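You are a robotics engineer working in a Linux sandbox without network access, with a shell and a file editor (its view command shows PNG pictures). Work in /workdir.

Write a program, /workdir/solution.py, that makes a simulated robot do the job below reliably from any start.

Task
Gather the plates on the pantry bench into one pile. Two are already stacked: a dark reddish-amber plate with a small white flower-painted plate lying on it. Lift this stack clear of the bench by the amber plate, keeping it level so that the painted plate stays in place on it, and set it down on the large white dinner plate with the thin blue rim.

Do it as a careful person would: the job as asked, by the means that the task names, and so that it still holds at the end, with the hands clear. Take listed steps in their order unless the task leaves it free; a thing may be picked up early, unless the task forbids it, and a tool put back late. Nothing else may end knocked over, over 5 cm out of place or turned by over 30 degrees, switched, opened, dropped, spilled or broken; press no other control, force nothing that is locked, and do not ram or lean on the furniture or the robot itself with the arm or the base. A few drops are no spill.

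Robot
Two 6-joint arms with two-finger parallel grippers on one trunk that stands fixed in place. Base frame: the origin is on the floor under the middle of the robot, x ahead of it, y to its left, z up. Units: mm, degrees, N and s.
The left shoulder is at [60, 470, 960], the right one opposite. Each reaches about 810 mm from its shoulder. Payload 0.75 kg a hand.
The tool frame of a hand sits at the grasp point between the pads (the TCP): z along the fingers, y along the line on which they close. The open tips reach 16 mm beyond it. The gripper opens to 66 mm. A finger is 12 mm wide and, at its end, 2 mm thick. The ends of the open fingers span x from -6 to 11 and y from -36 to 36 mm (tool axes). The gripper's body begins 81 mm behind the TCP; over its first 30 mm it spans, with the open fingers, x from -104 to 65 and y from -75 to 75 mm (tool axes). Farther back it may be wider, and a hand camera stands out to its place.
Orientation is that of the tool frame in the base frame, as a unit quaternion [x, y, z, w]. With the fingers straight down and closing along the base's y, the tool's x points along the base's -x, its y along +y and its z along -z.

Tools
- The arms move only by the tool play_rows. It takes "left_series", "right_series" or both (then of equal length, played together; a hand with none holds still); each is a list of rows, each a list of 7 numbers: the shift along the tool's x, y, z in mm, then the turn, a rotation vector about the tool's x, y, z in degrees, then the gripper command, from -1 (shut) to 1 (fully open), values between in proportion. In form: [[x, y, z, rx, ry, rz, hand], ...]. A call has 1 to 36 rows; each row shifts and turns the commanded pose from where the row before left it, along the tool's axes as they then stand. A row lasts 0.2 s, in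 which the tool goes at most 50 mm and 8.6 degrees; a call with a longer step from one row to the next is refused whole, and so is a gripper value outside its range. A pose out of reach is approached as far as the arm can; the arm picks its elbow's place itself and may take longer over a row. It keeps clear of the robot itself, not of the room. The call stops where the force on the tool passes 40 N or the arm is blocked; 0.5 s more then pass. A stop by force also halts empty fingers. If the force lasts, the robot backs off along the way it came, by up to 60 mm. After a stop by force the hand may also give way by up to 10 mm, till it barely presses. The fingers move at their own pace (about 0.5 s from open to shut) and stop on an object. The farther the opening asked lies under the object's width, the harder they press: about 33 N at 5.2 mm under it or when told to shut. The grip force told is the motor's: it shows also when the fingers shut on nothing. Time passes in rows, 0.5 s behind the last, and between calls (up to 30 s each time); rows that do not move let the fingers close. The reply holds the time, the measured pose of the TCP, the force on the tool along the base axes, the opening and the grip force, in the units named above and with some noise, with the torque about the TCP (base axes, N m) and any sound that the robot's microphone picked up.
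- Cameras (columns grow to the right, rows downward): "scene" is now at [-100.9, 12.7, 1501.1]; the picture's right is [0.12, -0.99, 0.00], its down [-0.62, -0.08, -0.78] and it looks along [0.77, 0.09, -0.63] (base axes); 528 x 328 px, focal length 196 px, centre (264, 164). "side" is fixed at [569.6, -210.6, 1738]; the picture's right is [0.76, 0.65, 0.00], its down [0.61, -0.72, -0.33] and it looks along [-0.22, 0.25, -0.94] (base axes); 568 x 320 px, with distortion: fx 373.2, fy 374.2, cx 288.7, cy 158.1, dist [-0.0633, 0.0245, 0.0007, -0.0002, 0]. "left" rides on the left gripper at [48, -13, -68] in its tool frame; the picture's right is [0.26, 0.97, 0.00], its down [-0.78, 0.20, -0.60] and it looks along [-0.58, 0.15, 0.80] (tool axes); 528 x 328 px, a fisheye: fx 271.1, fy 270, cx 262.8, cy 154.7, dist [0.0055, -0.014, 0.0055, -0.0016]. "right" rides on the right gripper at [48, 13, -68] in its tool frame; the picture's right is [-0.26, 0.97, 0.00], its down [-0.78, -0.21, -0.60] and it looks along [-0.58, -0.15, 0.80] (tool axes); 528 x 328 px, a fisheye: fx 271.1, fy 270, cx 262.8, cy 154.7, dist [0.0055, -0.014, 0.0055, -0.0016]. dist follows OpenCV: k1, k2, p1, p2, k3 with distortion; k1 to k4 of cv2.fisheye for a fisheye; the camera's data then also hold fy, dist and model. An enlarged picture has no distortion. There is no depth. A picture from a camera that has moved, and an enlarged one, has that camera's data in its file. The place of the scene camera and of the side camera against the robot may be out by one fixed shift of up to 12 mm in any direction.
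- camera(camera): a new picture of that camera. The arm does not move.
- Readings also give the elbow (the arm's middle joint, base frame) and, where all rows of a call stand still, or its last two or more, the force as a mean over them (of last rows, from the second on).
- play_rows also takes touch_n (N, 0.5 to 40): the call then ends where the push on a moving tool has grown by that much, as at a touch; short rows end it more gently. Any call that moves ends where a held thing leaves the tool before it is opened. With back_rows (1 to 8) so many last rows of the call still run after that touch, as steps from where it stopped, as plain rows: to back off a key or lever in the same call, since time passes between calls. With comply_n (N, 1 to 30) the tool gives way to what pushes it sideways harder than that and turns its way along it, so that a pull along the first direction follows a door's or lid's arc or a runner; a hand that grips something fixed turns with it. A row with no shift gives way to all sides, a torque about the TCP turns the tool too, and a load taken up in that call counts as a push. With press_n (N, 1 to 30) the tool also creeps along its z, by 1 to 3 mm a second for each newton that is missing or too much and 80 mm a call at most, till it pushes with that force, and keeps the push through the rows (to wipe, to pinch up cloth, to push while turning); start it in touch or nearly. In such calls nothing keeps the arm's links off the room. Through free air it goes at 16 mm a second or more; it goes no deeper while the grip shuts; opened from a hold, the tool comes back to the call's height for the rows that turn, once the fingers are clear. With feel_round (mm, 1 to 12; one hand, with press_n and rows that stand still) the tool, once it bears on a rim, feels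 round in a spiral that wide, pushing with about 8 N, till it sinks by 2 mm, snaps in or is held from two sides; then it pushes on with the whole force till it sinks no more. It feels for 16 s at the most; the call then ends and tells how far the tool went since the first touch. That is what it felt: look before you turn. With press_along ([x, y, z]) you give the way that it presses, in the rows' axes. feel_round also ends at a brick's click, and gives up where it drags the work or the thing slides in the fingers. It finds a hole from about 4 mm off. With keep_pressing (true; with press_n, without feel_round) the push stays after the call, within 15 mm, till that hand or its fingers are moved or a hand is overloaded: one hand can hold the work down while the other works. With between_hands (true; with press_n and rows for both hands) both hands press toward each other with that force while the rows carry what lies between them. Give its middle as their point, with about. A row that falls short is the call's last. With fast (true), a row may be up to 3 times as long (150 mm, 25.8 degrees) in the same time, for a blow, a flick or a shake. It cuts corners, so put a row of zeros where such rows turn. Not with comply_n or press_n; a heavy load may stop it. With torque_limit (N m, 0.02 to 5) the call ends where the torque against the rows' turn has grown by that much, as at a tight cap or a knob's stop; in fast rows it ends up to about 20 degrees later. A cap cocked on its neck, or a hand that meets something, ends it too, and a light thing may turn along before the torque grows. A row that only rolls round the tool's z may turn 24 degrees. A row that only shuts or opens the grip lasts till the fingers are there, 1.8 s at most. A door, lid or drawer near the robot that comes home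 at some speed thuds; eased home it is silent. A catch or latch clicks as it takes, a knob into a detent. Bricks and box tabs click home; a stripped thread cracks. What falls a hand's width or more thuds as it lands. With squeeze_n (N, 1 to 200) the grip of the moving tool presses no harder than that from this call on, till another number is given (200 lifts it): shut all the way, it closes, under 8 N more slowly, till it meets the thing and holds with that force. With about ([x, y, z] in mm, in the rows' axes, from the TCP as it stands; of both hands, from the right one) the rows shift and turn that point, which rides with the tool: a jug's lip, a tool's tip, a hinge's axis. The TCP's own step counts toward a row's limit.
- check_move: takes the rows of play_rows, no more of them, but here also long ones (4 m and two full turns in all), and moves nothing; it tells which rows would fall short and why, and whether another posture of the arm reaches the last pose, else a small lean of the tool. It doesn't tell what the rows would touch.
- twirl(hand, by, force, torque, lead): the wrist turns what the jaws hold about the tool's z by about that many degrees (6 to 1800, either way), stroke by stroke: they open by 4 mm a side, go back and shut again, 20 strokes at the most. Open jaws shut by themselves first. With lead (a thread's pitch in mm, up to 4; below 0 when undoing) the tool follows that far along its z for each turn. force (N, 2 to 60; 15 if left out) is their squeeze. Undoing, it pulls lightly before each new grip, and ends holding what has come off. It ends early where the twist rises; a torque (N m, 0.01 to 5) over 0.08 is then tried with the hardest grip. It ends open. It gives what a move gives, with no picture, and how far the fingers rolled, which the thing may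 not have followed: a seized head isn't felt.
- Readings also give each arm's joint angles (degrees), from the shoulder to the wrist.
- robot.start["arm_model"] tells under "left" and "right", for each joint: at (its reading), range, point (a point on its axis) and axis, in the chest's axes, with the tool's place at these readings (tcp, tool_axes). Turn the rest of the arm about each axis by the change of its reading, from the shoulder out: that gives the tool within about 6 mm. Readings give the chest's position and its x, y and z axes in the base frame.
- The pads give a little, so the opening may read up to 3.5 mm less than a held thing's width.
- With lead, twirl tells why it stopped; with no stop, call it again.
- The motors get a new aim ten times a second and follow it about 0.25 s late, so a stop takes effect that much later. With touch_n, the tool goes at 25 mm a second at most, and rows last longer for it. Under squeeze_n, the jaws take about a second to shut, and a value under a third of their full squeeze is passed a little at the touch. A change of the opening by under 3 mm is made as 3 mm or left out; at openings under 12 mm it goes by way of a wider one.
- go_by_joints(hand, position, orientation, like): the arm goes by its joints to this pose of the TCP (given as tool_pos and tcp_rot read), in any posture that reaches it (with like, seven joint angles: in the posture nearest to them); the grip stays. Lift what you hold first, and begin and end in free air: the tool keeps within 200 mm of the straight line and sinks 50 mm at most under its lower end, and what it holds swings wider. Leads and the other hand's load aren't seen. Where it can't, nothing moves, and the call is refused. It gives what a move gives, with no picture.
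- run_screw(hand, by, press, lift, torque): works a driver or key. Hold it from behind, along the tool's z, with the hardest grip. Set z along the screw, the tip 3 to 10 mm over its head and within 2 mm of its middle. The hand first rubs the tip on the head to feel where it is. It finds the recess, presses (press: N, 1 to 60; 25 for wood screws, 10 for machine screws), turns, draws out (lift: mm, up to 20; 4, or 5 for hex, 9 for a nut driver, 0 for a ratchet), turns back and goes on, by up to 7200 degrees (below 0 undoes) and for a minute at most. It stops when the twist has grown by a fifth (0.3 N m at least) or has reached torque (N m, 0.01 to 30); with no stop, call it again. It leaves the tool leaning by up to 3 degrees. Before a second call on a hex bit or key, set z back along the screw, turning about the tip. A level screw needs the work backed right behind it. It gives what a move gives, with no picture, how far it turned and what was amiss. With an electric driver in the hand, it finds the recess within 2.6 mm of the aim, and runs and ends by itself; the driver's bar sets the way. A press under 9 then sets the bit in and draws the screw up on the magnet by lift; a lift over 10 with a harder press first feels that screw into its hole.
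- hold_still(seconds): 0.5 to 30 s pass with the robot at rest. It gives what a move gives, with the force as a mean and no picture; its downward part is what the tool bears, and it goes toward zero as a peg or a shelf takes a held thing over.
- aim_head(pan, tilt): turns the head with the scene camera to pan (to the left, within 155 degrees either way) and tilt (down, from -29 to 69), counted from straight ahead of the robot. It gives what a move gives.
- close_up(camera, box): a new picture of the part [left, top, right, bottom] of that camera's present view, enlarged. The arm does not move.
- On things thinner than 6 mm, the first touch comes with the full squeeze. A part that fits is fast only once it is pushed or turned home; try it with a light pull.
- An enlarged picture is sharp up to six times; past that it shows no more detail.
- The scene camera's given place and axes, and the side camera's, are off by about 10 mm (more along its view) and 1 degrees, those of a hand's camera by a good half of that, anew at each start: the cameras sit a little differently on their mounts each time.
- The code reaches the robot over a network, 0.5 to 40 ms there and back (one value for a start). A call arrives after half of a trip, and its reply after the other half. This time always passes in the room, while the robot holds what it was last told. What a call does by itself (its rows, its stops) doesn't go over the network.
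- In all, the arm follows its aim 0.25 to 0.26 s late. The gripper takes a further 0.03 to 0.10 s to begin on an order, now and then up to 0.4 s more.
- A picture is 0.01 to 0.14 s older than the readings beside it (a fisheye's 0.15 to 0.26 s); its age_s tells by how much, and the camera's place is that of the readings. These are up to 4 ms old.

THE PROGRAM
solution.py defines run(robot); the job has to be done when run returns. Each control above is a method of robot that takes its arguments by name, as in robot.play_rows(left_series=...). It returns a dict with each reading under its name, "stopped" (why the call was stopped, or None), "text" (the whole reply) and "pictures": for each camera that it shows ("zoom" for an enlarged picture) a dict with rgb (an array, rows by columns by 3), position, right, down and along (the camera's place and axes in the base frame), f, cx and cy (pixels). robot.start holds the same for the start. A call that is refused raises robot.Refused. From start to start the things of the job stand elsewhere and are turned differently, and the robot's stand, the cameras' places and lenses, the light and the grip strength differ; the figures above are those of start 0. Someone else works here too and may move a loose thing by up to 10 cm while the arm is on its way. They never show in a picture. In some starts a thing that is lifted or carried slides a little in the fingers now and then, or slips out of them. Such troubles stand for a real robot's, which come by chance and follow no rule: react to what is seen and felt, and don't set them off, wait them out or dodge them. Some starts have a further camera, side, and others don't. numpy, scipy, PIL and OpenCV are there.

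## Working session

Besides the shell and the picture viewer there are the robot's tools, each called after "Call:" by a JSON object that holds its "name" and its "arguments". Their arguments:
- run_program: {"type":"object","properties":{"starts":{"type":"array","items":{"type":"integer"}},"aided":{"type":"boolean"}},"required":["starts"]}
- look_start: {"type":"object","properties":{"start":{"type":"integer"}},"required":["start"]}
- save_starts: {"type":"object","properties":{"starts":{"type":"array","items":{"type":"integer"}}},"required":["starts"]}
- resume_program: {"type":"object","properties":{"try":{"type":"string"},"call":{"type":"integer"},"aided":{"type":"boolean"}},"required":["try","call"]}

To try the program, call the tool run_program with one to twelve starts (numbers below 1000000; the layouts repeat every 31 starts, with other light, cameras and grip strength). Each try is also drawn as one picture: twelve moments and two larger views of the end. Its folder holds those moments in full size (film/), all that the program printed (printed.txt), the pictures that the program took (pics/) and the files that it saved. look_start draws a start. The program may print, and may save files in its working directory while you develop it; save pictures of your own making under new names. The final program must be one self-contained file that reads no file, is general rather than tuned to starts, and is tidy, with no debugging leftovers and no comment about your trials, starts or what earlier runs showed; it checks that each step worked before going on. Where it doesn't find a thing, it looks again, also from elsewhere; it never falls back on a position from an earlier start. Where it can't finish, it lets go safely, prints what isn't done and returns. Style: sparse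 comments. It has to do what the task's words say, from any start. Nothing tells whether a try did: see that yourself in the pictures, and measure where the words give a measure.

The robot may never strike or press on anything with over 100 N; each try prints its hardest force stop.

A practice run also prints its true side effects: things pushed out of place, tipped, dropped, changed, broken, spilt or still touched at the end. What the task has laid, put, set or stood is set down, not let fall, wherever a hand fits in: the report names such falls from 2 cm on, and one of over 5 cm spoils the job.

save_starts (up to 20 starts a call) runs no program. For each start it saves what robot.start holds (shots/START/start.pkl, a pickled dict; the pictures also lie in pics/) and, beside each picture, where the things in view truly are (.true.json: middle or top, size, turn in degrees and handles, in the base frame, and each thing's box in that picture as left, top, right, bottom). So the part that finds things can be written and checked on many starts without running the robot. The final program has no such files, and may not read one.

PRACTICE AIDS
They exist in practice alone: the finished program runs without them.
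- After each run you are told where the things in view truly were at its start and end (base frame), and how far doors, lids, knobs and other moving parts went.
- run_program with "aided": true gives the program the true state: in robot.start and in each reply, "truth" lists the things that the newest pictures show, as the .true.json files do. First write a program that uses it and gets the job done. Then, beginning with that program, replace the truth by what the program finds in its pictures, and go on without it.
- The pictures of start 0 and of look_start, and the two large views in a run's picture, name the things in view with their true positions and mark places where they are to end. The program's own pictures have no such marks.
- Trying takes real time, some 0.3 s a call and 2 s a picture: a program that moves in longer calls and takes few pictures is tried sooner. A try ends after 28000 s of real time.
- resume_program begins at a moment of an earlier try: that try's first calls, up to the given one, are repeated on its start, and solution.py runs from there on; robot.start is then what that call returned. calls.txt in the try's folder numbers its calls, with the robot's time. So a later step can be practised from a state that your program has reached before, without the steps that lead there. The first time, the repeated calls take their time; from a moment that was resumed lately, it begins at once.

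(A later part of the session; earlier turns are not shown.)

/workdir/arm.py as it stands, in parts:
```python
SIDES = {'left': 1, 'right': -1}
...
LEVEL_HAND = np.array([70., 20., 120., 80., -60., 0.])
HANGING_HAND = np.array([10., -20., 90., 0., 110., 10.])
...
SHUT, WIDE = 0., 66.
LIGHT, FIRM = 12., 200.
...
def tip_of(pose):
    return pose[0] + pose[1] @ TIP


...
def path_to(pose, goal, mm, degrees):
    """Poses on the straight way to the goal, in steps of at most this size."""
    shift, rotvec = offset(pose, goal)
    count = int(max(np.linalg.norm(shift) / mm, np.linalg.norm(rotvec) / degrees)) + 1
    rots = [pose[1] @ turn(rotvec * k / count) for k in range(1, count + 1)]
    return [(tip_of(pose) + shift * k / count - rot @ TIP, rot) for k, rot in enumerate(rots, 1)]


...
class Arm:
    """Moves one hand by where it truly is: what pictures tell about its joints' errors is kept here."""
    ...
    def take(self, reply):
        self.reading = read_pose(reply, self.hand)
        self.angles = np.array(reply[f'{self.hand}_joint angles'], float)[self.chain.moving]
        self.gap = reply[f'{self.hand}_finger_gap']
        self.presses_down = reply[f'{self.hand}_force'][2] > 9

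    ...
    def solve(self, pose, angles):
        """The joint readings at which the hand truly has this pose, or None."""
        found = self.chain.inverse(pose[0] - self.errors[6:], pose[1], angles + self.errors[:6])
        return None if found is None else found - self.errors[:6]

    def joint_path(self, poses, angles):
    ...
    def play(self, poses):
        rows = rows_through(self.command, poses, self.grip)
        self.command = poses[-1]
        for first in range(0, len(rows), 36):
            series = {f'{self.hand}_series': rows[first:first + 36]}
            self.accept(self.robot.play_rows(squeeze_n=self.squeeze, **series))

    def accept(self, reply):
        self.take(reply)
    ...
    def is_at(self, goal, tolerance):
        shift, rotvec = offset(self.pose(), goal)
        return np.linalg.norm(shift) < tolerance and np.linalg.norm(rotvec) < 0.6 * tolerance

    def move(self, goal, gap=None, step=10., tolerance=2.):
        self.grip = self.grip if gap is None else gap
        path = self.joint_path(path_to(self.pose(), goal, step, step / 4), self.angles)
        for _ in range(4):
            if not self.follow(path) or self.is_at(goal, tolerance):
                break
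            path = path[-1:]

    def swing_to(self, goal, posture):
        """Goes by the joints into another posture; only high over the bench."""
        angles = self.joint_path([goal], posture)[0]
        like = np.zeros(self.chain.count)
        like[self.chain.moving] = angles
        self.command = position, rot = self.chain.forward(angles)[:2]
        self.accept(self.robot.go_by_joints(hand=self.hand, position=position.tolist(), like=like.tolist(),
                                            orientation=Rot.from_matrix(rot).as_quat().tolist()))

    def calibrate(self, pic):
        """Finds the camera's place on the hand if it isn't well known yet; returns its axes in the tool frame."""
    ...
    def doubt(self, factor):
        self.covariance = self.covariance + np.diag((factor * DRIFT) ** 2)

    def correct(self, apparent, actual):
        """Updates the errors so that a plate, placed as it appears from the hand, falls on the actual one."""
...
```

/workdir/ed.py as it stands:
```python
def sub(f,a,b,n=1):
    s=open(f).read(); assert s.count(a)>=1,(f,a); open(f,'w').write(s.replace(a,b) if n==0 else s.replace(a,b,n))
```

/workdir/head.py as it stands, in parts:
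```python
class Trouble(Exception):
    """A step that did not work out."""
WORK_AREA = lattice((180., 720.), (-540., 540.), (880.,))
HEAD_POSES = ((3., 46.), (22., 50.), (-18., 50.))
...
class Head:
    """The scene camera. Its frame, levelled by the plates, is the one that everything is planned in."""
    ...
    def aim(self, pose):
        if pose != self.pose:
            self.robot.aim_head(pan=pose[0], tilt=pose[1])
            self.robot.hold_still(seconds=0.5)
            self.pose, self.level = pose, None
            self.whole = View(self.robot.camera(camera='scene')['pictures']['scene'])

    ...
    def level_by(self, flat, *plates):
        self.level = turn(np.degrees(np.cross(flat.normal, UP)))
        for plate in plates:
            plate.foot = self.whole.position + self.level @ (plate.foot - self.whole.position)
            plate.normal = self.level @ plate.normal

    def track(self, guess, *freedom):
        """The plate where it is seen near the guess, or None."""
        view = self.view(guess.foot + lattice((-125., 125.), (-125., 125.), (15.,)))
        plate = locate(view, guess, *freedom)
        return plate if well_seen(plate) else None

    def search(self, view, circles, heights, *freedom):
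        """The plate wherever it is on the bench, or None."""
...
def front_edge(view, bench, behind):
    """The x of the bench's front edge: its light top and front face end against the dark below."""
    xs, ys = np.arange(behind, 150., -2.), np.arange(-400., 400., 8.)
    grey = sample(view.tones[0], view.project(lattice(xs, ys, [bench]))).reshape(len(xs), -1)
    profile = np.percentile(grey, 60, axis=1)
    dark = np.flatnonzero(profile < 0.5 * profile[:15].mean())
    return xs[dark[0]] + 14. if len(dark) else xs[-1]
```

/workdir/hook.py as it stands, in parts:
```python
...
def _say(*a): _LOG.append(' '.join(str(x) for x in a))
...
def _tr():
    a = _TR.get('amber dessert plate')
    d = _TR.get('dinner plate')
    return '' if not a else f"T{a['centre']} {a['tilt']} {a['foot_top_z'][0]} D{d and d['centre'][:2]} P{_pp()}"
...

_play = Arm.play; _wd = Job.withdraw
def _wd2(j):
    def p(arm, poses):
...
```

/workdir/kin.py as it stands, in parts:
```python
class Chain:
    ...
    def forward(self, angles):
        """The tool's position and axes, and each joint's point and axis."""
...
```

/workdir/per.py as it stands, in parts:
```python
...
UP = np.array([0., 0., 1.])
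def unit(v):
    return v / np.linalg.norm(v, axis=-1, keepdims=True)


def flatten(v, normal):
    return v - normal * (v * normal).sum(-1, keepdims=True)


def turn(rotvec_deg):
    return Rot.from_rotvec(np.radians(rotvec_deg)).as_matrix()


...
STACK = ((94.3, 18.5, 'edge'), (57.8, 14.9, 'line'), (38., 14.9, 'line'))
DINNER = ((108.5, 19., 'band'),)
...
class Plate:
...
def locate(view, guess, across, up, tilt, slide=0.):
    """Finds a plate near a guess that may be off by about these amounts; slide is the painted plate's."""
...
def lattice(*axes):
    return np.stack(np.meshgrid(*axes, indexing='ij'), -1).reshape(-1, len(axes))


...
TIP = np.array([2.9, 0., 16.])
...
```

```bash
cd /workdir && cp job.py job_v1.py && cat > job.py <<'EOF'


# The hand's pitch at which the pinched stack hangs level, against the gap that its weight pries open.
HANG = ((3.7, 5.8, 8.), (11., 6.5, 2.))
LEVEL_PITCH, RELEASE_PITCH = 7., 38.
RIM_HEIGHT, FOOT_RADIUS = 13.5, 57.
CARRY_HEIGHT, SAFE_HEIGHT = 37., 220.
# The dinner plate's upper face: heights over the bench against radii.
DINNER_TOP = ((0., 74., 84., 115., 118.), (5., 5., 15., 22., 22.))
WELL_HEIGHT = DINNER_TOP[1][0]
ATTEMPTS = 6


def direction(heading):
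    return np.array([np.cos(np.radians(heading)), np.sin(np.radians(heading)), 0.])


def flat_distance(a, b):
    return np.linalg.norm((a - b)[..., :2], axis=-1)


def angle_between(a, b):
    return np.degrees(np.arccos(np.clip(a @ b, -1, 1)))


def hand_pose(plate, side, heading, pitch, radius, height):
    """The pose with upright jaws that point at a plate's middle, the tips at this radius and height."""
    ahead = unit(flatten(direction(heading), plate.normal))
    cos, sin = np.cos(np.radians(pitch)), np.sin(np.radians(pitch))
    z, y = cos * ahead - sin * plate.normal, -side * (sin * ahead + cos * plate.normal)
    rot = np.column_stack([np.cross(y, z), y, z])
    return plate.foot - radius * ahead + height * plate.normal - rot @ TIP, rot


def parking_pose(side):
    return np.array([270., 430. * side, 1170.]), np.diag([-1., 1., -1.])


def hand_underside(pose, gap):
    """Points on the lower finger and the gripper's body."""
    back = np.arange(0., 66., 3.)
    finger = [np.column_stack([TIP[0] + sign * (4 + 0.2 * back), gap / 2 + 2 + 0.424 * back, TIP[2] - back])
              for sign in (-1, 1)]
    body = lattice((-35., 35.), (75.,), np.arange(-111., -70., 4.)), lattice((-104.,), (25.,), (-130., -60.))
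    return pose[0] + np.vstack([*finger, *body]) * [1, -np.sign(pose[1][2, 1]), 1] @ pose[1].T


class Job:
    def __init__(self, robot):
        self.robot, self.head, self.arms = robot, Head(robot), [Arm(robot, hand) for hand in SIDES]
        self.stack = self.dinner = self.bench = self.edge = None
        self.arm = self.heading = self.radius = None
        self.lifted_from = self.release_droop = None

    def attempt(self, step):
        try:
            step()
            return True
        except (Trouble, self.robot.Refused) as trouble:
            print(f'{step.__name__}: {trouble}')
            return False

    # Looking

    def survey(self):
        """Finds both plates, turning the head if need be."""
        for pose in sorted(HEAD_POSES, key=lambda pose: pose != self.head.pose):
            self.head.aim(pose)
            view = self.head.view(WORK_AREA)
            stack = self.head.search(view, STACK, (850., 900.), 12., 18., 6., 3.)
            dinner = stack and self.head.search(view, DINNER, stack.foot[2] - np.array([0., 10.]), 8., 8., 1.)
            if dinner:
                break
        else:
            raise Trouble('the plates were not found')
        if self.head.level is None:
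            flat = stack if flat_distance(stack.foot, dinner.foot) > 190 else dinner
            self.head.level_by(flat, stack, dinner)
            self.bench = flat.foot[2]
            self.edge = front_edge(self.head.view(WORK_AREA), self.bench, min(stack.foot[0], dinner.foot[0]))
        self.stack, self.dinner = stack, Plate(DINNER, [*dinner.foot[:2], self.bench])
        self.see_dinner()

    def see_stack(self, guess, across=10., up=4., tilt=3.):
        stack = (self.head.track(guess, across, up, tilt, 1.)
                 or self.head.search(self.head.view(WORK_AREA), STACK, (self.bench + 10,), 12., 18., 6., 3.))
        if not stack:
            raise Trouble('the stack is out of sight')
        self.stack = stack
        if np.linalg.norm(stack.foot - guess.foot) > 40:
            raise Trouble('the stack is not where it was expected')

    def see_dinner(self):
        """Finds the dinner plate again and tells how far it has moved."""
        dinner = (self.head.track(self.dinner, 6., 0., 0.)
                  or self.head.search(self.head.view(WORK_AREA), DINNER, (self.bench,), 8., 0., 0.))
        if not dinner:
            raise Trouble('the dinner plate is out of sight')
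        moved, self.dinner = flat_distance(dinner.foot, self.dinner.foot), dinner
        return moved

    def sight(self, across, tilt=1.5):
        """Corrects the hand's pose by how its camera sees the stack; False if it doesn't see it."""
        view = self.arm.view()
        for wider in (1., 2.):
            apparent = locate(view, self.stack, wider * across, wider * across, wider * tilt)
            if apparent.support.max() > 0.35 and apparent.support.mean() > 0.24:
                self.arm.correct(apparent, self.stack)
                return True
        return False

    def pinched_stack(self, normal):
        """Where the stack would be in the fingers if it lay at this slant."""
        pose = self.arm.pose()
        foot = tip_of(pose) + self.radius * unit(flatten(pose[1][:, 2], normal)) - RIM_HEIGHT * normal
        return Plate(STACK, foot, normal, self.stack.inner_shift)

    def sight_hanging(self):
        """Corrects the hand's pose by where the stack that hangs in it is seen."""
        self.check_hold()
        side = self.arm.side
        expected = self.pinched_stack(-side * (self.arm.pose()[1] @ turn([side * self.hang(), 0., 0.]))[:, 1])
        self.see_stack(expected, 8., 8., 4.)
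        if angle_between(expected.normal, self.stack.normal) > 9:
            raise Trouble('the stack has tipped in the fingers')
        self.arm.doubt(2.)
        self.arm.correct(expected, self.stack)

    def sight_pinched(self):
        """Corrects the fingertips' place by the stack that they pinch, however it leans in them."""
        self.check_hold()
        self.see_stack(self.pinched_stack(self.stack.normal), 8., 8., 4.)
        self.arm.doubt(2.)
        self.arm.correct(self.pinched_stack(self.stack.normal), self.stack)

    def sight_resting(self):
        """Looks with both cameras at a pinched stack that rests on its far side; it may have slid in the fingers."""
        self.sight_pinched()
        self.arm.doubt(3.)
        if self.sight(4., 3.):
            self.radius = np.linalg.norm(flatten(self.stack.foot - tip_of(self.arm.pose()), self.stack.normal))

    def hang(self):
        return np.interp(self.arm.gap, *HANG)

    def holds(self):
        return self.arm.grip == SHUT and 1.8 < self.arm.gap < 14

    def check_hold(self):
        if not self.holds():
            raise Trouble('the amber plate is not between the fingers')

    def is_piled(self):
        return (flat_distance(self.stack.foot, self.dinner.foot) < 20 and angle_between(self.stack.normal, UP) < 4
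                and self.stack.foot[2] < self.bench + WELL_HEIGHT + 6)

    # Planning

    def ground(self, points):
        """The height of whatever lies under these points."""
        radius = flat_distance(points, self.dinner.foot)
        around = np.where(points[..., 0] > self.edge - 6, 0., -48.)
        return self.bench + np.where(radius < DINNER_TOP[0][-1], np.interp(radius, *DINNER_TOP), around)

    def room(self, pose, gap=3.5):
        points = hand_underside(pose, gap)
        return (points[:, 2] - self.ground(points)).min()

    def cleared(self, pose, margin, gap=3.5):
        return pose[0] + max(0., margin - self.room(pose, gap)) * UP, pose[1]

    def stance(self, plate, pitch, radius, height, swerve=0.):
        """A pose at a plate; swerve turns the hand about its tips so that its camera sees more of the plate."""
        pose = hand_pose(plate, self.arm.side, self.heading, pitch, radius, height)
        rot = turn(-self.arm.side * swerve * UP) @ pose[1]
        return tip_of(pose) - rot @ TIP, rot

    def pinch(self, plate, pitch, lift=0., margin=3.):
        """The lowest clear pose that holds the rim of a plate lying so, with that side raised by at least lift."""
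        height = np.interp(pitch, (22., 38.), (RIM_HEIGHT, RIM_HEIGHT - 1.5))
        near_foot = plate.foot - FOOT_RADIUS * unit(flatten(direction(self.heading), plate.normal))
        lift = max(lift, (self.ground(near_foot) - near_foot[2]) * (self.radius + FOOT_RADIUS) / (2 * FOOT_RADIUS))
        gap = np.interp(pitch, (20., 38.), (3.5, 9.))
        return self.cleared(self.stance(plate, pitch, self.radius, height + lift), margin, gap)

    def overhangs(self, place, spare=0.):
        """Whether the gripper's body hangs beyond the bench's edge when it holds the stack level over a place."""
        plate = Plate(STACK, [*place[:2], self.bench + CARRY_HEIGHT - 5])
        return self.room(self.stance(plate, LEVEL_PITCH, self.radius - spare, RIM_HEIGHT)) > 0

    def carrying(self, place):
        """The pose that holds the stack over a place; where the bench is under the hand, a slant keeps it low."""
        slant = 0. if self.overhangs(place) else np.clip(13. - self.hang(), 0., 5.)
        return self.pinch(Plate(STACK, [*place[:2], self.bench + CARRY_HEIGHT]), self.hang() + slant, margin=5.)

    def landing(self):
        """Where the stack's far side first meets the dinner plate: short of its middle, to give the hand room."""
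        places = self.dinner.foot + WELL_HEIGHT * UP - np.arange(24., 64., 3.)[:, None] * direction(self.heading)
        return Plate(STACK, next((place for place in places if self.overhangs(place)), places[-1]))

    def best_heading(self, arm, plate):
        """The merit and value of the heading that leaves the joints and the hand room, squarely over the edge."""
        choices = []
        for heading in arm.side * np.arange(-45., 21., 5.):
            poses = [hand_pose(plate, arm.side, heading, *stance) for stance in
                     ((35., 170., 100.), (38., 76., 14.), (LEVEL_PITCH, 76., 55.), (LEVEL_PITCH, 126., 55.))]
            try:
                path = arm.joint_path(poses, LEVEL_HAND)
            except Trouble:
                continue
            low, high = arm.chain.limits.T
            spare = min((path - low).min(), (high - path).min(), -path[:, 4].max() - 10, 22.)
            cramped = max(0., 3 - self.room(poses[1], 9.)) if plate is self.stack else 0.
            choices.append((spare - 0.3 * abs(heading) - 3 * cramped, heading))
        return max(choices, default=(-np.inf, 0.))

    def choose_arm(self):
        merits = [min(self.best_heading(arm, p)[0] for p in (self.stack, self.dinner)) for arm in self.arms]
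        if max(merits) == -np.inf:
            raise Trouble('neither arm reaches both plates')
        self.arm = self.arms[np.argmax(merits)]

    # Moving

    def clear_view(self):
        for arm in self.arms:
            arm.play(path_to(arm.command, parking_pose(arm.side), 25., 5.))

    def hover(self):
        """Brings the hand in front of the stack and learns there where it truly is."""
        self.heading = self.best_heading(self.arm, self.stack)[1]
        self.arm.swing_to(self.stance(self.stack, 35., 170., SAFE_HEIGHT, 10.), LEVEL_HAND)
        self.arm.doubt(6.)
        for radius, height, swerve in ((170., 110., 10.), (150., 125., 20.), (190., 90., 0.)):
            self.arm.move(self.stance(self.stack, 35., radius, height, swerve), WIDE, step=20., tolerance=6.)
            self.see_stack(self.stack)
            if self.sight(20., 4.):
                return
        raise Trouble('the hand camera does not find the stack')

    def reach(self, pitch, radius, height, tolerance):
        """Goes to a stance at the stack and looks, till the hand is there."""
        def goal():
            return self.cleared(self.stance(self.stack, pitch, radius, height), 1., 22.)

        for allowed in (tolerance, tolerance, tolerance, 2 * tolerance):
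            self.arm.move(goal(), 22., step=3 * tolerance, tolerance=tolerance / 2)
            self.see_stack(self.stack)
            self.sight(tolerance)
            if self.arm.is_at(goal(), allowed):
                return
        raise Trouble('the fingers do not get to the rim')

    def grasp(self):
        """Slips the lower finger under the rim and pinches it; returns the hand's pitch."""
        self.reach(35., 135., 55., 7.)
        self.see_dinner()
        pitch = next((p for p in range(27, 40, 2) if self.room(self.stance(self.stack, p, 76., 12.), 8.) > 4), 40)
        self.radius = np.interp(pitch, (27., 40.), (74., 78.))
        self.reach(pitch, 116., 30., 5.)
        self.reach(pitch, 112., 16., 3.)
        self.arm.move(self.cleared(self.stance(self.stack, pitch, 96., 15.5), 1., 22.), step=6., tolerance=1.5)
        self.reach(pitch, self.radius + 2, 15., 3.)
        self.arm.squeeze, self.release_droop = LIGHT, self.arm.droop
        self.arm.move(self.pinch(self.stack, pitch, margin=1.), SHUT)
        self.check_hold()
        return pitch

    def draw_near(self, pitch):
        """Slides the stack toward the bench's edge if the level hand needs that room."""
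        place, step = self.stack.foot, -5 * direction(self.heading)
        while (not self.overhangs(place, 6.) and place[0] > self.edge + 95
               and flat_distance(place + step, self.dinner.foot) > 220):
            place = place + step
        if place is not self.stack.foot:
            self.arm.move(self.pinch(Plate(STACK, place, self.stack.normal), pitch), step=6.)
            self.sight_resting()

    def pitch_to(self, rest, pitch, lift):
        """Turns the hand about the pinched rim; steeply pitched, a firm grip would pry the far side down."""
        self.arm.squeeze = LIGHT if pitch > 20 else FIRM
        self.arm.move(self.pinch(rest, pitch, lift), step=6., tolerance=2.5)
        self.check_hold()

    def lift(self, pitch):
        rest = self.stack
        for pitch in (*np.arange(pitch - 6, 21., -6.), 19., 15., 11.):
            self.pitch_to(rest, pitch, 2.)
        self.lifted_from = rest, self.heading
        self.pitch_to(rest, self.hang(), 24.)
        self.arm.doubt(4.)
        self.sight_hanging()
        for _ in range(3):
            self.carry(rest.foot)
            if self.stack.foot[2] > self.bench + CARRY_HEIGHT - 7:
                return
        raise Trouble('the stack did not come clear of the bench')

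    def way_to(self, place):
        """The stages of a level carry to a place, raised where the hand would come too close to anything."""
        start, end = self.arm.pose(), self.carrying(place)
        rise = max(0., 3 - min(self.room(pose) for pose in path_to(start, end, 5., 2.)))
        stages = [start] * int(rise > 2) + path_to(start, end, 90., 12.)
        return [(position + rise * UP, rot) for position, rot in stages]

    def carry(self, place):
        for stage in self.way_to(place):
            self.arm.move(stage, tolerance=3.)
            self.sight_hanging()

    def deliver(self):
        """Carries the stack over the dinner plate and lets its far side down in it."""
        for _ in range(4):
            self.see_dinner()
            self.heading = self.best_heading(self.arm, self.dinner)[1]
            self.carry(self.landing().foot)
            if self.see_dinner() < 6:
                break
        else:
            raise Trouble('the dinner plate does not stay in place')
        rest = self.landing()
        self.pitch_to(rest, self.hang(), 18.)
        self.sight_hanging()
        self.release_droop = (self.release_droop + self.arm.droop) / 2
        self.pitch_to(rest, 12., 6.)
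        self.lifted_from = None
        for pitch in (16., 22.):
            self.pitch_to(rest, pitch, 6.)
            self.sight_pinched()
        self.pitch_to(rest, 30., 6.)
        self.sight_resting()

    def centre(self):
        """Lowers the near side and eases the stack into the middle of the dinner plate."""
        for _ in range(3):
            askew = self.pinched_stack(self.stack.normal).foot - self.stack.foot
            for place in np.linspace(self.stack.foot, self.dinner.foot, 4) + askew:
                rest = Plate(STACK, [*place[:2], self.bench + WELL_HEIGHT])
                self.arm.move(self.pinch(rest, RELEASE_PITCH, margin=2.5), step=5., tolerance=2.5)
            self.sight_resting()
            if self.see_dinner() > 40:
                raise Trouble('the dinner plate has been moved')
            if flat_distance(self.stack.foot, self.dinner.foot) < 8:
                return

    def put_back(self):
        rest, self.heading = self.lifted_from
        for stage in self.way_to(rest.foot):
            self.arm.move(stage, tolerance=3.)
        for pitch in (12., 16., 22., 30., RELEASE_PITCH):
            self.pitch_to(rest, pitch, 2.)

    def withdraw(self):
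        """Opens a little, draws the fingers out from under the rim and lifts the hand away."""
        arm = self.arm
        position, rot = arm.pose()
        if arm.grip == SHUT:
            position = position - arm.side * rot[:, 1] * (16. - arm.gap) / 2
            arm.droop = self.release_droop
            arm.move((position, rot), 16., tolerance=3.)
        if position[2] < self.bench + 70:
            way_out = 0.42 * UP - unit(flatten(rot[:, 2], UP))
            for distance in (15., 50.):
                arm.move((position + distance * way_out, rot), step=5., tolerance=3.)
        rise = max(0., self.bench + SAFE_HEIGHT - arm.pose()[0][2])
        arm.play(path_to(arm.command, (arm.command[0] + rise * UP, arm.command[1]), 20., 5.))

    def retire(self):
        """Sets down what the hand still carries, lets go and parks the arm."""
        if self.lifted_from and self.holds():
            self.attempt(self.put_back)
        self.lifted_from = None
        self.withdraw()
        self.arm.swing_to(parking_pose(self.arm.side), HANGING_HAND)
        self.arm = None

    def transfer(self):
        self.choose_arm()
        self.hover()
        pitch = self.grasp()
        self.draw_near(pitch)
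        self.lift(pitch)
        self.deliver()
        self.centre()


def run(robot):
    job = Job(robot)
    job.attempt(job.clear_view)
    for attempts_left in range(ATTEMPTS, -1, -1):
        found = job.attempt(job.survey)
        if found and job.is_piled():
            shift = np.linalg.norm(job.stack.inner_shift)
            print('The stack lies on the dinner plate.' if shift < 12 else
                  f'The stack lies on the dinner plate, but the painted plate has slid by {shift:.0f} mm.')
            return
        if found and attempts_left:
            job.attempt(job.transfer)
            if job.arm and not any(job.attempt(job.retire) for _ in range(3)):
                print('Not done: the hand could not be withdrawn, and the pile is unchecked.')
                return
    print('Not done: the stack is not seen to lie on the dinner plate.')
EOF
python3 - <<'EOF'
exec(open('ed.py').read())
sub('arm.py',"""        self.command = poses[-1]
        for first""","""        for first""")
sub('arm.py',"""squeeze_n=self.squeeze, **series))
""","""squeeze_n=self.squeeze, **series))
        self.command = poses[-1]
""")
sub('arm.py',"""        self.command = position, rot = self.chain.forward(angles)[:2]
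""","""        position, rot = self.chain.forward(angles)[:2]
""")
sub('arm.py',""".as_quat().tolist()))
""",""".as_quat().tolist()))
        self.command = position, rot
""")
s=open('hook.py').read(); s=s[:s.index('\n_play = Arm.play')]+'\n'
open('hook.py','w').write(s)
EOF
cat > fault.py <<'EOF'
_FAULTS = [('drop', 2), ('drop', 4), ('drop', 5), ('drop', 6), ('soft', 3), ('drop', 7), ('dinner', 4), ('soft', 5)]
_cnt = {'n': 0}
_sh = Job.sight_hanging
def _sh2(j):
    kind, k = _ST['fault']; _cnt['n'] += 1
    if _cnt['n'] == k:
        _say('FAULT', kind, _tr()); h = j.arm.hand + '_series'
        if kind == 'drop':
            j.robot.play_rows(**{h: [[0, 0, 0, 0, 0, 0, -0.3]] * 2 + [[0, 0, -12, 0, 0, 0, -0.3]] * 3 + [[0, 0, 0, 0, 0, 0, -1]] * 3})
            j.arm.command = (j.arm.command[0] - 36 * j.arm.command[1][:, 2], j.arm.command[1])
            j.arm.take(j.robot.hold_still(seconds=1.))
        if kind == 'soft':
            j.robot.play_rows(squeeze_n=_ST.get('soft', 12), **{h: [[0, 0, 0, 0, 0, 0, -1]] * 3})
            j.arm.take(j.robot.play_rows(squeeze_n=200, **{h: [[0, 0, 0, 0, 0, 0, -1]] * 3}))
        if kind == 'dinner':
            j.dinner.foot = j.dinner.foot + [60, -70, 0]
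    return _sh(j)
Job.sight_hanging = _sh2
_run2 = run
def run(robot):
    a = [t for t in robot.start['truth'] if t['name'] == 'amber dessert plate']
    _ST['fault'] = _PLAN.get(tuple(int(x) for x in a[0]['centre'][:2]), ('none', 0)) if a else ('none', 0)
    _run2(robot)
EOF
cat > sw.py <<'EOF'
exec(open('dev.py').read())
for f in ('kin.py','head.py','arm.py','job.py'): exec(open(f).read())
class R: pass
Arm.calibrate=lambda s,p:None
box=np.vstack([lattice((-104.,65),(-75.,75),(-81.,-111.)),lattice((0.,),(-36.,36.),(16.,))])
print(min(start(s)[0][h+'_tool_pos'][2] for s in range(40) for h in SIDES), max(start(s)[0][h+'_tool_pos'][0] for s in range(40) for h in SIDES))
for s in (0,5,19,22,27,29):
    d,a,b=start(s); r=R(); r.start=d
    j=Job(r); j.stack=Plate(STACK,a); j.dinner=Plate(DINNER,b); j.bench=880; j.edge=270; j.choose_arm(); arm=j.arm
    out=[]
    for pl,pitch,rad in ((j.stack,35,170),(j.dinner,38,125)):
        j.heading=j.best_heading(arm,pl)[1]
        q0=arm.solve(parking_pose(arm.side),HANGING_HAND); q1=arm.solve(j.stance(pl,pitch,rad,SAFE_HEIGHT,10),LEVEL_HAND)
        P=np.vstack([p+box@r.T for p,r in (arm.chain.forward(q)[:2] for q in np.linspace(q0,q1,30))])
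        side=P[(abs(P[:,1])>340)&(P[:,0]>280)]
        out+=[P[:,2].min().round(),P[:,0].max().round(),side[:,2].min().round()]
    print(s,arm.hand,out)
EOF
python3 sw.py
```

```text
1036.5 428.6
0 left [np.float64(1071.0), np.float64(469.0), np.float64(1150.0), np.float64(1072.0), np.float64(472.0), np.float64(1145.0)]
5 left [np.float64(1071.0), np.float64(481.0), np.float64(1151.0), np.float64(1072.0), np.float64(407.0), np.float64(1145.0)]
19 right [np.float64(1071.0), np.float64(408.0), np.float64(1145.0), np.float64(1072.0), np.float64(488.0), np.float64(1151.0)]
22 right [np.float64(1071.0), np.float64(415.0), np.float64(1145.0), np.float64(1072.0), np.float64(484.0), np.float64(1152.0)]
27 left [np.float64(1071.0), np.float64(434.0), np.float64(1146.0), np.float64(1072.0), np.float64(416.0), np.float64(1122.0)]
29 left [np.float64(1071.0), np.float64(462.0), np.float64(1150.0), np.float64(1072.0), np.float64(427.0), np.float64(1144.0)]
```

```bash
cd /workdir && cat build.sh && wc -l per.py kin.py head.py arm.py job.py hook.py && cat job.py
```

```text
#!/bin/bash
cd /workdir
if [ "$1" = dev ]; then cat per.py kin.py head.py arm.py job.py hook.py > solution.py; else cat per.py kin.py head.py arm.py job.py > solution.py; fi
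python3 -c "exec(open('solution.py').read())" && wc -l solution.py
  245 per.py
   39 kin.py
   70 head.py
  171 arm.py
  402 job.py
   68 hook.py
  995 total


# The hand's pitch at which the pinched stack hangs level, against the gap that its weight pries open.
HANG = ((3.7, 5.8, 8.), (11., 6.5, 2.))
LEVEL_PITCH, RELEASE_PITCH = 7., 38.
RIM_HEIGHT, FOOT_RADIUS = 13.5, 57.
CARRY_HEIGHT, SAFE_HEIGHT = 37., 220.
# The dinner plate's upper face: heights over the bench against radii.
DINNER_TOP = ((0., 74., 84., 115., 118.), (5., 5., 15., 22., 22.))
WELL_HEIGHT = DINNER_TOP[1][0]
ATTEMPTS = 6


def direction(heading):
    return np.array([np.cos(np.radians(heading)), np.sin(np.radians(heading)), 0.])


def flat_distance(a, b):
    return np.linalg.norm((a - b)[..., :2], axis=-1)


def angle_between(a, b):
    return np.degrees(np.arccos(np.clip(a @ b, -1, 1)))


def hand_pose(plate, side, heading, pitch, radius, height):
    """The pose with upright jaws that point at a plate's middle, the tips at this radius and height."""
    ahead = unit(flatten(direction(heading), plate.normal))
    cos, sin = np.cos(np.radians(pitch)), np.sin(np.radians(pitch))
    z, y = cos * ahead - sin * plate.normal, -side * (sin * ahead + cos * plate.normal)
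    rot = np.column_stack([np.cross(y, z), y, z])
    return plate.foot - radius * ahead + height * plate.normal - rot @ TIP, rot


def parking_pose(side):
    return np.array([270., 430. * side, 1170.]), np.diag([-1., 1., -1.])


def hand_underside(pose, gap):
    """Points on the lower finger and the gripper's body."""
    back = np.arange(0., 66., 3.)
    finger = [np.column_stack([TIP[0] + sign * (4 + 0.2 * back), gap / 2 + 2 + 0.424 * back, TIP[2] - back])
              for sign in (-1, 1)]
    body = lattice((-35., 35.), (75.,), np.arange(-111., -70., 4.)), lattice((-104.,), (25.,), (-130., -60.))
    return pose[0] + np.vstack([*finger, *body]) * [1, -np.sign(pose[1][2, 1]), 1] @ pose[1].T


class Job:
    def __init__(self, robot):
        self.robot, self.head, self.arms = robot, Head(robot), [Arm(robot, hand) for hand in SIDES]
        self.stack = self.dinner = self.bench = self.edge = None
        self.arm = self.heading = self.radius = None
        self.lifted_from = self.release_droop = None

    def attempt(self, step):
        try:
            step()
            return True
        except (Trouble, self.robot.Refused) as trouble:
            print(f'{step.__name__}: {trouble}')
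            return False

    # Looking

    def survey(self):
        """Finds both plates, turning the head if need be."""
        for pose in sorted(HEAD_POSES, key=lambda pose: pose != self.head.pose):
            self.head.aim(pose)
            view = self.head.view(WORK_AREA)
            stack = self.head.search(view, STACK, (850., 900.), 12., 18., 6., 3.)
            dinner = stack and self.head.search(view, DINNER, stack.foot[2] - np.array([0., 10.]), 8., 8., 1.)
            if dinner:
                break
        else:
            raise Trouble('the plates were not found')
        if self.head.level is None:
            flat = stack if flat_distance(stack.foot, dinner.foot) > 190 else dinner
            self.head.level_by(flat, stack, dinner)
            self.bench = flat.foot[2]
            self.edge = front_edge(self.head.view(WORK_AREA), self.bench, min(stack.foot[0], dinner.foot[0]))
        self.stack, self.dinner = stack, Plate(DINNER, [*dinner.foot[:2], self.bench])
        self.see_dinner()

    def see_stack(self, guess, across=10., up=4., tilt=3.):
        stack = (self.head.track(guess, across, up, tilt, 1.)
                 or self.head.search(self.head.view(WORK_AREA), STACK, (self.bench + 10,), 12., 18., 6., 3.))
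        if not stack:
            raise Trouble('the stack is out of sight')
        self.stack = stack
        if np.linalg.norm(stack.foot - guess.foot) > 40:
            raise Trouble('the stack is not where it was expected')

    def see_dinner(self):
        """Finds the dinner plate again and tells how far it has moved."""
        dinner = (self.head.track(self.dinner, 6., 0., 0.)
                  or self.head.search(self.head.view(WORK_AREA), DINNER, (self.bench,), 8., 0., 0.))
        if not dinner:
            raise Trouble('the dinner plate is out of sight')
        moved, self.dinner = flat_distance(dinner.foot, self.dinner.foot), dinner
        return moved

    def sight(self, across, tilt=1.5):
        """Corrects the hand's pose by how its camera sees the stack; False if it doesn't see it."""
        view = self.arm.view()
        for wider in (1., 2.):
            apparent = locate(view, self.stack, wider * across, wider * across, wider * tilt)
            if apparent.support.max() > 0.35 and apparent.support.mean() > 0.24:
                self.arm.correct(apparent, self.stack)
                return True
        return False

    def pinched_stack(self, normal):
        """Where the stack would be in the fingers if it lay at this slant."""
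        pose = self.arm.pose()
        foot = tip_of(pose) + self.radius * unit(flatten(pose[1][:, 2], normal)) - RIM_HEIGHT * normal
        return Plate(STACK, foot, normal, self.stack.inner_shift)

    def sight_hanging(self):
        """Corrects the hand's pose by where the stack that hangs in it is seen."""
        self.check_hold()
        side = self.arm.side
        expected = self.pinched_stack(-side * (self.arm.pose()[1] @ turn([side * self.hang(), 0., 0.]))[:, 1])
        self.see_stack(expected, 8., 8., 4.)
        if angle_between(expected.normal, self.stack.normal) > 9:
            raise Trouble('the stack has tipped in the fingers')
        self.arm.doubt(2.)
        self.arm.correct(expected, self.stack)

    def sight_pinched(self):
        """Corrects the fingertips' place by the stack that they pinch, however it leans in them."""
        self.check_hold()
        self.see_stack(self.pinched_stack(self.stack.normal), 8., 8., 4.)
        self.arm.doubt(2.)
        self.arm.correct(self.pinched_stack(self.stack.normal), self.stack)

    def sight_resting(self):
        """Looks with both cameras at a pinched stack that rests on its far side; it may have slid in the fingers."""
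        self.sight_pinched()
        self.arm.doubt(3.)
        if self.sight(4., 3.):
            self.radius = np.linalg.norm(flatten(self.stack.foot - tip_of(self.arm.pose()), self.stack.normal))

    def hang(self):
        return np.interp(self.arm.gap, *HANG)

    def holds(self):
        return self.arm.grip == SHUT and 1.8 < self.arm.gap < 14

    def check_hold(self):
        if not self.holds():
            raise Trouble('the amber plate is not between the fingers')

    def is_piled(self):
        return (flat_distance(self.stack.foot, self.dinner.foot) < 20 and angle_between(self.stack.normal, UP) < 4
                and self.stack.foot[2] < self.bench + WELL_HEIGHT + 6)

    # Planning

    def ground(self, points):
        """The height of whatever lies under these points."""
        radius = flat_distance(points, self.dinner.foot)
        around = np.where(points[..., 0] > self.edge - 6, 0., -48.)
        return self.bench + np.where(radius < DINNER_TOP[0][-1], np.interp(radius, *DINNER_TOP), around)

    def room(self, pose, gap=3.5):
        points = hand_underside(pose, gap)
        return (points[:, 2] - self.ground(points)).min()

    def cleared(self, pose, margin, gap=3.5):
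        return pose[0] + max(0., margin - self.room(pose, gap)) * UP, pose[1]

    def stance(self, plate, pitch, radius, height, swerve=0.):
        """A pose at a plate; swerve turns the hand about its tips so that its camera sees more of the plate."""
        pose = hand_pose(plate, self.arm.side, self.heading, pitch, radius, height)
        rot = turn(-self.arm.side * swerve * UP) @ pose[1]
        return tip_of(pose) - rot @ TIP, rot

    def pinch(self, plate, pitch, lift=0., margin=3.):
        """The lowest clear pose that holds the rim of a plate lying so, with that side raised by at least lift."""
        height = np.interp(pitch, (22., 38.), (RIM_HEIGHT, RIM_HEIGHT - 1.5))
        near_foot = plate.foot - FOOT_RADIUS * unit(flatten(direction(self.heading), plate.normal))
        lift = max(lift, (self.ground(near_foot) - near_foot[2]) * (self.radius + FOOT_RADIUS) / (2 * FOOT_RADIUS))
        gap = np.interp(pitch, (20., 38.), (3.5, 9.))
        return self.cleared(self.stance(plate, pitch, self.radius, height + lift), margin, gap)

    def overhangs(self, place, spare=0.):
        """Whether the gripper's body hangs beyond the bench's edge when it holds the stack level over a place."""
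        plate = Plate(STACK, [*place[:2], self.bench + CARRY_HEIGHT - 5])
        return self.room(self.stance(plate, LEVEL_PITCH, self.radius - spare, RIM_HEIGHT)) > 0

    def carrying(self, place):
        """The pose that holds the stack over a place; where the bench is under the hand, a slant keeps it low."""
        slant = 0. if self.overhangs(place) else np.clip(13. - self.hang(), 0., 5.)
        return self.pinch(Plate(STACK, [*place[:2], self.bench + CARRY_HEIGHT]), self.hang() + slant, margin=5.)

    def landing(self):
        """Where the stack's far side first meets the dinner plate: short of its middle, to give the hand room."""
        places = self.dinner.foot + WELL_HEIGHT * UP - np.arange(24., 64., 3.)[:, None] * direction(self.heading)
        return Plate(STACK, next((place for place in places if self.overhangs(place)), places[-1]))

    def best_heading(self, arm, plate):
        """The merit and value of the heading that leaves the joints and the hand room, squarely over the edge."""
        choices = []
        for heading in arm.side * np.arange(-45., 21., 5.):
            poses = [hand_pose(plate, arm.side, heading, *stance) for stance in
                     ((35., 170., 100.), (38., 76., 14.), (LEVEL_PITCH, 76., 55.), (LEVEL_PITCH, 126., 55.))]
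            try:
                path = arm.joint_path(poses, LEVEL_HAND)
            except Trouble:
                continue
            low, high = arm.chain.limits.T
            spare = min((path - low).min(), (high - path).min(), -path[:, 4].max() - 10, 22.)
            cramped = max(0., 3 - self.room(poses[1], 9.)) if plate is self.stack else 0.
            choices.append((spare - 0.3 * abs(heading) - 3 * cramped, heading))
        return max(choices, default=(-np.inf, 0.))

    def choose_arm(self):
        merits = [min(self.best_heading(arm, p)[0] for p in (self.stack, self.dinner)) for arm in self.arms]
        if max(merits) == -np.inf:
            raise Trouble('neither arm reaches both plates')
        self.arm = self.arms[np.argmax(merits)]

    # Moving

    def clear_view(self):
        for arm in self.arms:
            arm.play(path_to(arm.command, parking_pose(arm.side), 25., 5.))

    def hover(self):
        """Brings the hand in front of the stack and learns there where it truly is."""
        self.heading = self.best_heading(self.arm, self.stack)[1]
        self.arm.swing_to(self.stance(self.stack, 35., 170., SAFE_HEIGHT, 10.), LEVEL_HAND)
        self.arm.doubt(6.)
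        for radius, height, swerve in ((170., 110., 10.), (150., 125., 20.), (190., 90., 0.)):
            self.arm.move(self.stance(self.stack, 35., radius, height, swerve), WIDE, step=20., tolerance=6.)
            self.see_stack(self.stack)
            if self.sight(20., 4.):
                return
        raise Trouble('the hand camera does not find the stack')

    def reach(self, pitch, radius, height, tolerance):
        """Goes to a stance at the stack and looks, till the hand is there."""
        def goal():
            return self.cleared(self.stance(self.stack, pitch, radius, height), 1., 22.)

        for allowed in (tolerance, tolerance, tolerance, 2 * tolerance):
            self.arm.move(goal(), 22., step=3 * tolerance, tolerance=tolerance / 2)
            self.see_stack(self.stack)
            self.sight(tolerance)
            if self.arm.is_at(goal(), allowed):
                return
        raise Trouble('the fingers do not get to the rim')

    def grasp(self):
        """Slips the lower finger under the rim and pinches it; returns the hand's pitch."""
        self.reach(35., 135., 55., 7.)
        self.see_dinner()
        pitch = next((p for p in range(27, 40, 2) if self.room(self.stance(self.stack, p, 76., 12.), 8.) > 4), 40)
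        self.radius = np.interp(pitch, (27., 40.), (74., 78.))
        self.reach(pitch, 116., 30., 5.)
        self.reach(pitch, 112., 16., 3.)
        self.arm.move(self.cleared(self.stance(self.stack, pitch, 96., 15.5), 1., 22.), step=6., tolerance=1.5)
        self.reach(pitch, self.radius + 2, 15., 3.)
        self.arm.squeeze, self.release_droop = LIGHT, self.arm.droop
        self.arm.move(self.pinch(self.stack, pitch, margin=1.), SHUT)
        self.check_hold()
        return pitch

    def draw_near(self, pitch):
        """Slides the stack toward the bench's edge if the level hand needs that room."""
        place, step = self.stack.foot, -5 * direction(self.heading)
        while (not self.overhangs(place, 6.) and place[0] > self.edge + 95
               and flat_distance(place + step, self.dinner.foot) > 220):
            place = place + step
        if place is not self.stack.foot:
            self.arm.move(self.pinch(Plate(STACK, place, self.stack.normal), pitch), step=6.)
            self.sight_resting()

    def pitch_to(self, rest, pitch, lift):
        """Turns the hand about the pinched rim; steeply pitched, a firm grip would pry the far side down."""
        self.arm.squeeze = LIGHT if pitch > 20 else FIRM
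        self.arm.move(self.pinch(rest, pitch, lift), step=6., tolerance=2.5)
        self.check_hold()

    def lift(self, pitch):
        rest = self.stack
        for pitch in (*np.arange(pitch - 6, 21., -6.), 19., 15., 11.):
            self.pitch_to(rest, pitch, 2.)
        self.lifted_from = rest, self.heading
        self.pitch_to(rest, self.hang(), 24.)
        self.arm.doubt(4.)
        self.sight_hanging()
        for _ in range(3):
            self.carry(rest.foot)
            if self.stack.foot[2] > self.bench + CARRY_HEIGHT - 7:
                return
        raise Trouble('the stack did not come clear of the bench')

    def way_to(self, place):
        """The stages of a level carry to a place, raised where the hand would come too close to anything."""
        start, end = self.arm.pose(), self.carrying(place)
        rise = max(0., 3 - min(self.room(pose) for pose in path_to(start, end, 5., 2.)))
        stages = [start] * int(rise > 2) + path_to(start, end, 90., 12.)
        return [(position + rise * UP, rot) for position, rot in stages]

    def carry(self, place):
        for stage in self.way_to(place):
            self.arm.move(stage, tolerance=3.)
            self.sight_hanging()

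    def deliver(self):
        """Carries the stack over the dinner plate and lets its far side down in it."""
        for _ in range(4):
            self.see_dinner()
            self.heading = self.best_heading(self.arm, self.dinner)[1]
            self.carry(self.landing().foot)
            if self.see_dinner() < 6:
                break
        else:
            raise Trouble('the dinner plate does not stay in place')
        rest = self.landing()
        self.pitch_to(rest, self.hang(), 18.)
        self.sight_hanging()
        self.release_droop = (self.release_droop + self.arm.droop) / 2
        self.pitch_to(rest, 12., 6.)
        self.lifted_from = None
        for pitch in (16., 22.):
            self.pitch_to(rest, pitch, 6.)
            self.sight_pinched()
        self.pitch_to(rest, 30., 6.)
        self.sight_resting()

    def centre(self):
        """Lowers the near side and eases the stack into the middle of the dinner plate."""
        for _ in range(3):
            askew = self.pinched_stack(self.stack.normal).foot - self.stack.foot
            for place in np.linspace(self.stack.foot, self.dinner.foot, 4) + askew:
                rest = Plate(STACK, [*place[:2], self.bench + WELL_HEIGHT])
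                self.arm.move(self.pinch(rest, RELEASE_PITCH, margin=2.5), step=5., tolerance=2.5)
            self.sight_resting()
            if self.see_dinner() > 40:
                raise Trouble('the dinner plate has been moved')
            if flat_distance(self.stack.foot, self.dinner.foot) < 8:
                return

    def put_back(self):
        rest, self.heading = self.lifted_from
        for stage in self.way_to(rest.foot):
            self.arm.move(stage, tolerance=3.)
        for pitch in (12., 16., 22., 30., RELEASE_PITCH):
            self.pitch_to(rest, pitch, 2.)

    def withdraw(self):
        """Opens a little, draws the fingers out from under the rim and lifts the hand away."""
        arm = self.arm
        position, rot = arm.pose()
        if arm.grip == SHUT:
            position = position - arm.side * rot[:, 1] * (16. - arm.gap) / 2
            arm.droop = self.release_droop
            arm.move((position, rot), 16., tolerance=3.)
        if position[2] < self.bench + 70:
            way_out = 0.42 * UP - unit(flatten(rot[:, 2], UP))
            for distance in (15., 50.):
                arm.move((position + distance * way_out, rot), step=5., tolerance=3.)
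        rise = max(0., self.bench + SAFE_HEIGHT - arm.pose()[0][2])
        arm.play(path_to(arm.command, (arm.command[0] + rise * UP, arm.command[1]), 20., 5.))

    def retire(self):
        """Sets down what the hand still carries, lets go and parks the arm."""
        if self.lifted_from and self.holds():
            self.attempt(self.put_back)
        self.lifted_from = None
        self.withdraw()
        self.arm.swing_to(parking_pose(self.arm.side), HANGING_HAND)
        self.arm = None

    def transfer(self):
        self.choose_arm()
        self.hover()
        pitch = self.grasp()
        self.draw_near(pitch)
        self.lift(pitch)
        self.deliver()
        self.centre()


def run(robot):
    job = Job(robot)
    job.attempt(job.clear_view)
    for attempts_left in range(ATTEMPTS, -1, -1):
        found = job.attempt(job.survey)
        if found and job.is_piled():
            shift = np.linalg.norm(job.stack.inner_shift)
            print('The stack lies on the dinner plate.' if shift < 12 else
                  f'The stack lies on the dinner plate, but the painted plate has slid by {shift:.0f} mm.')
            return
        if found and attempts_left:
            job.attempt(job.transfer)
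            if job.arm and not any(job.attempt(job.retire) for _ in range(3)):
                print('Not done: the hand could not be withdrawn, and the pile is unchecked.')
                return
    print('Not done: the stack is not seen to lie on the dinner plate.')
```

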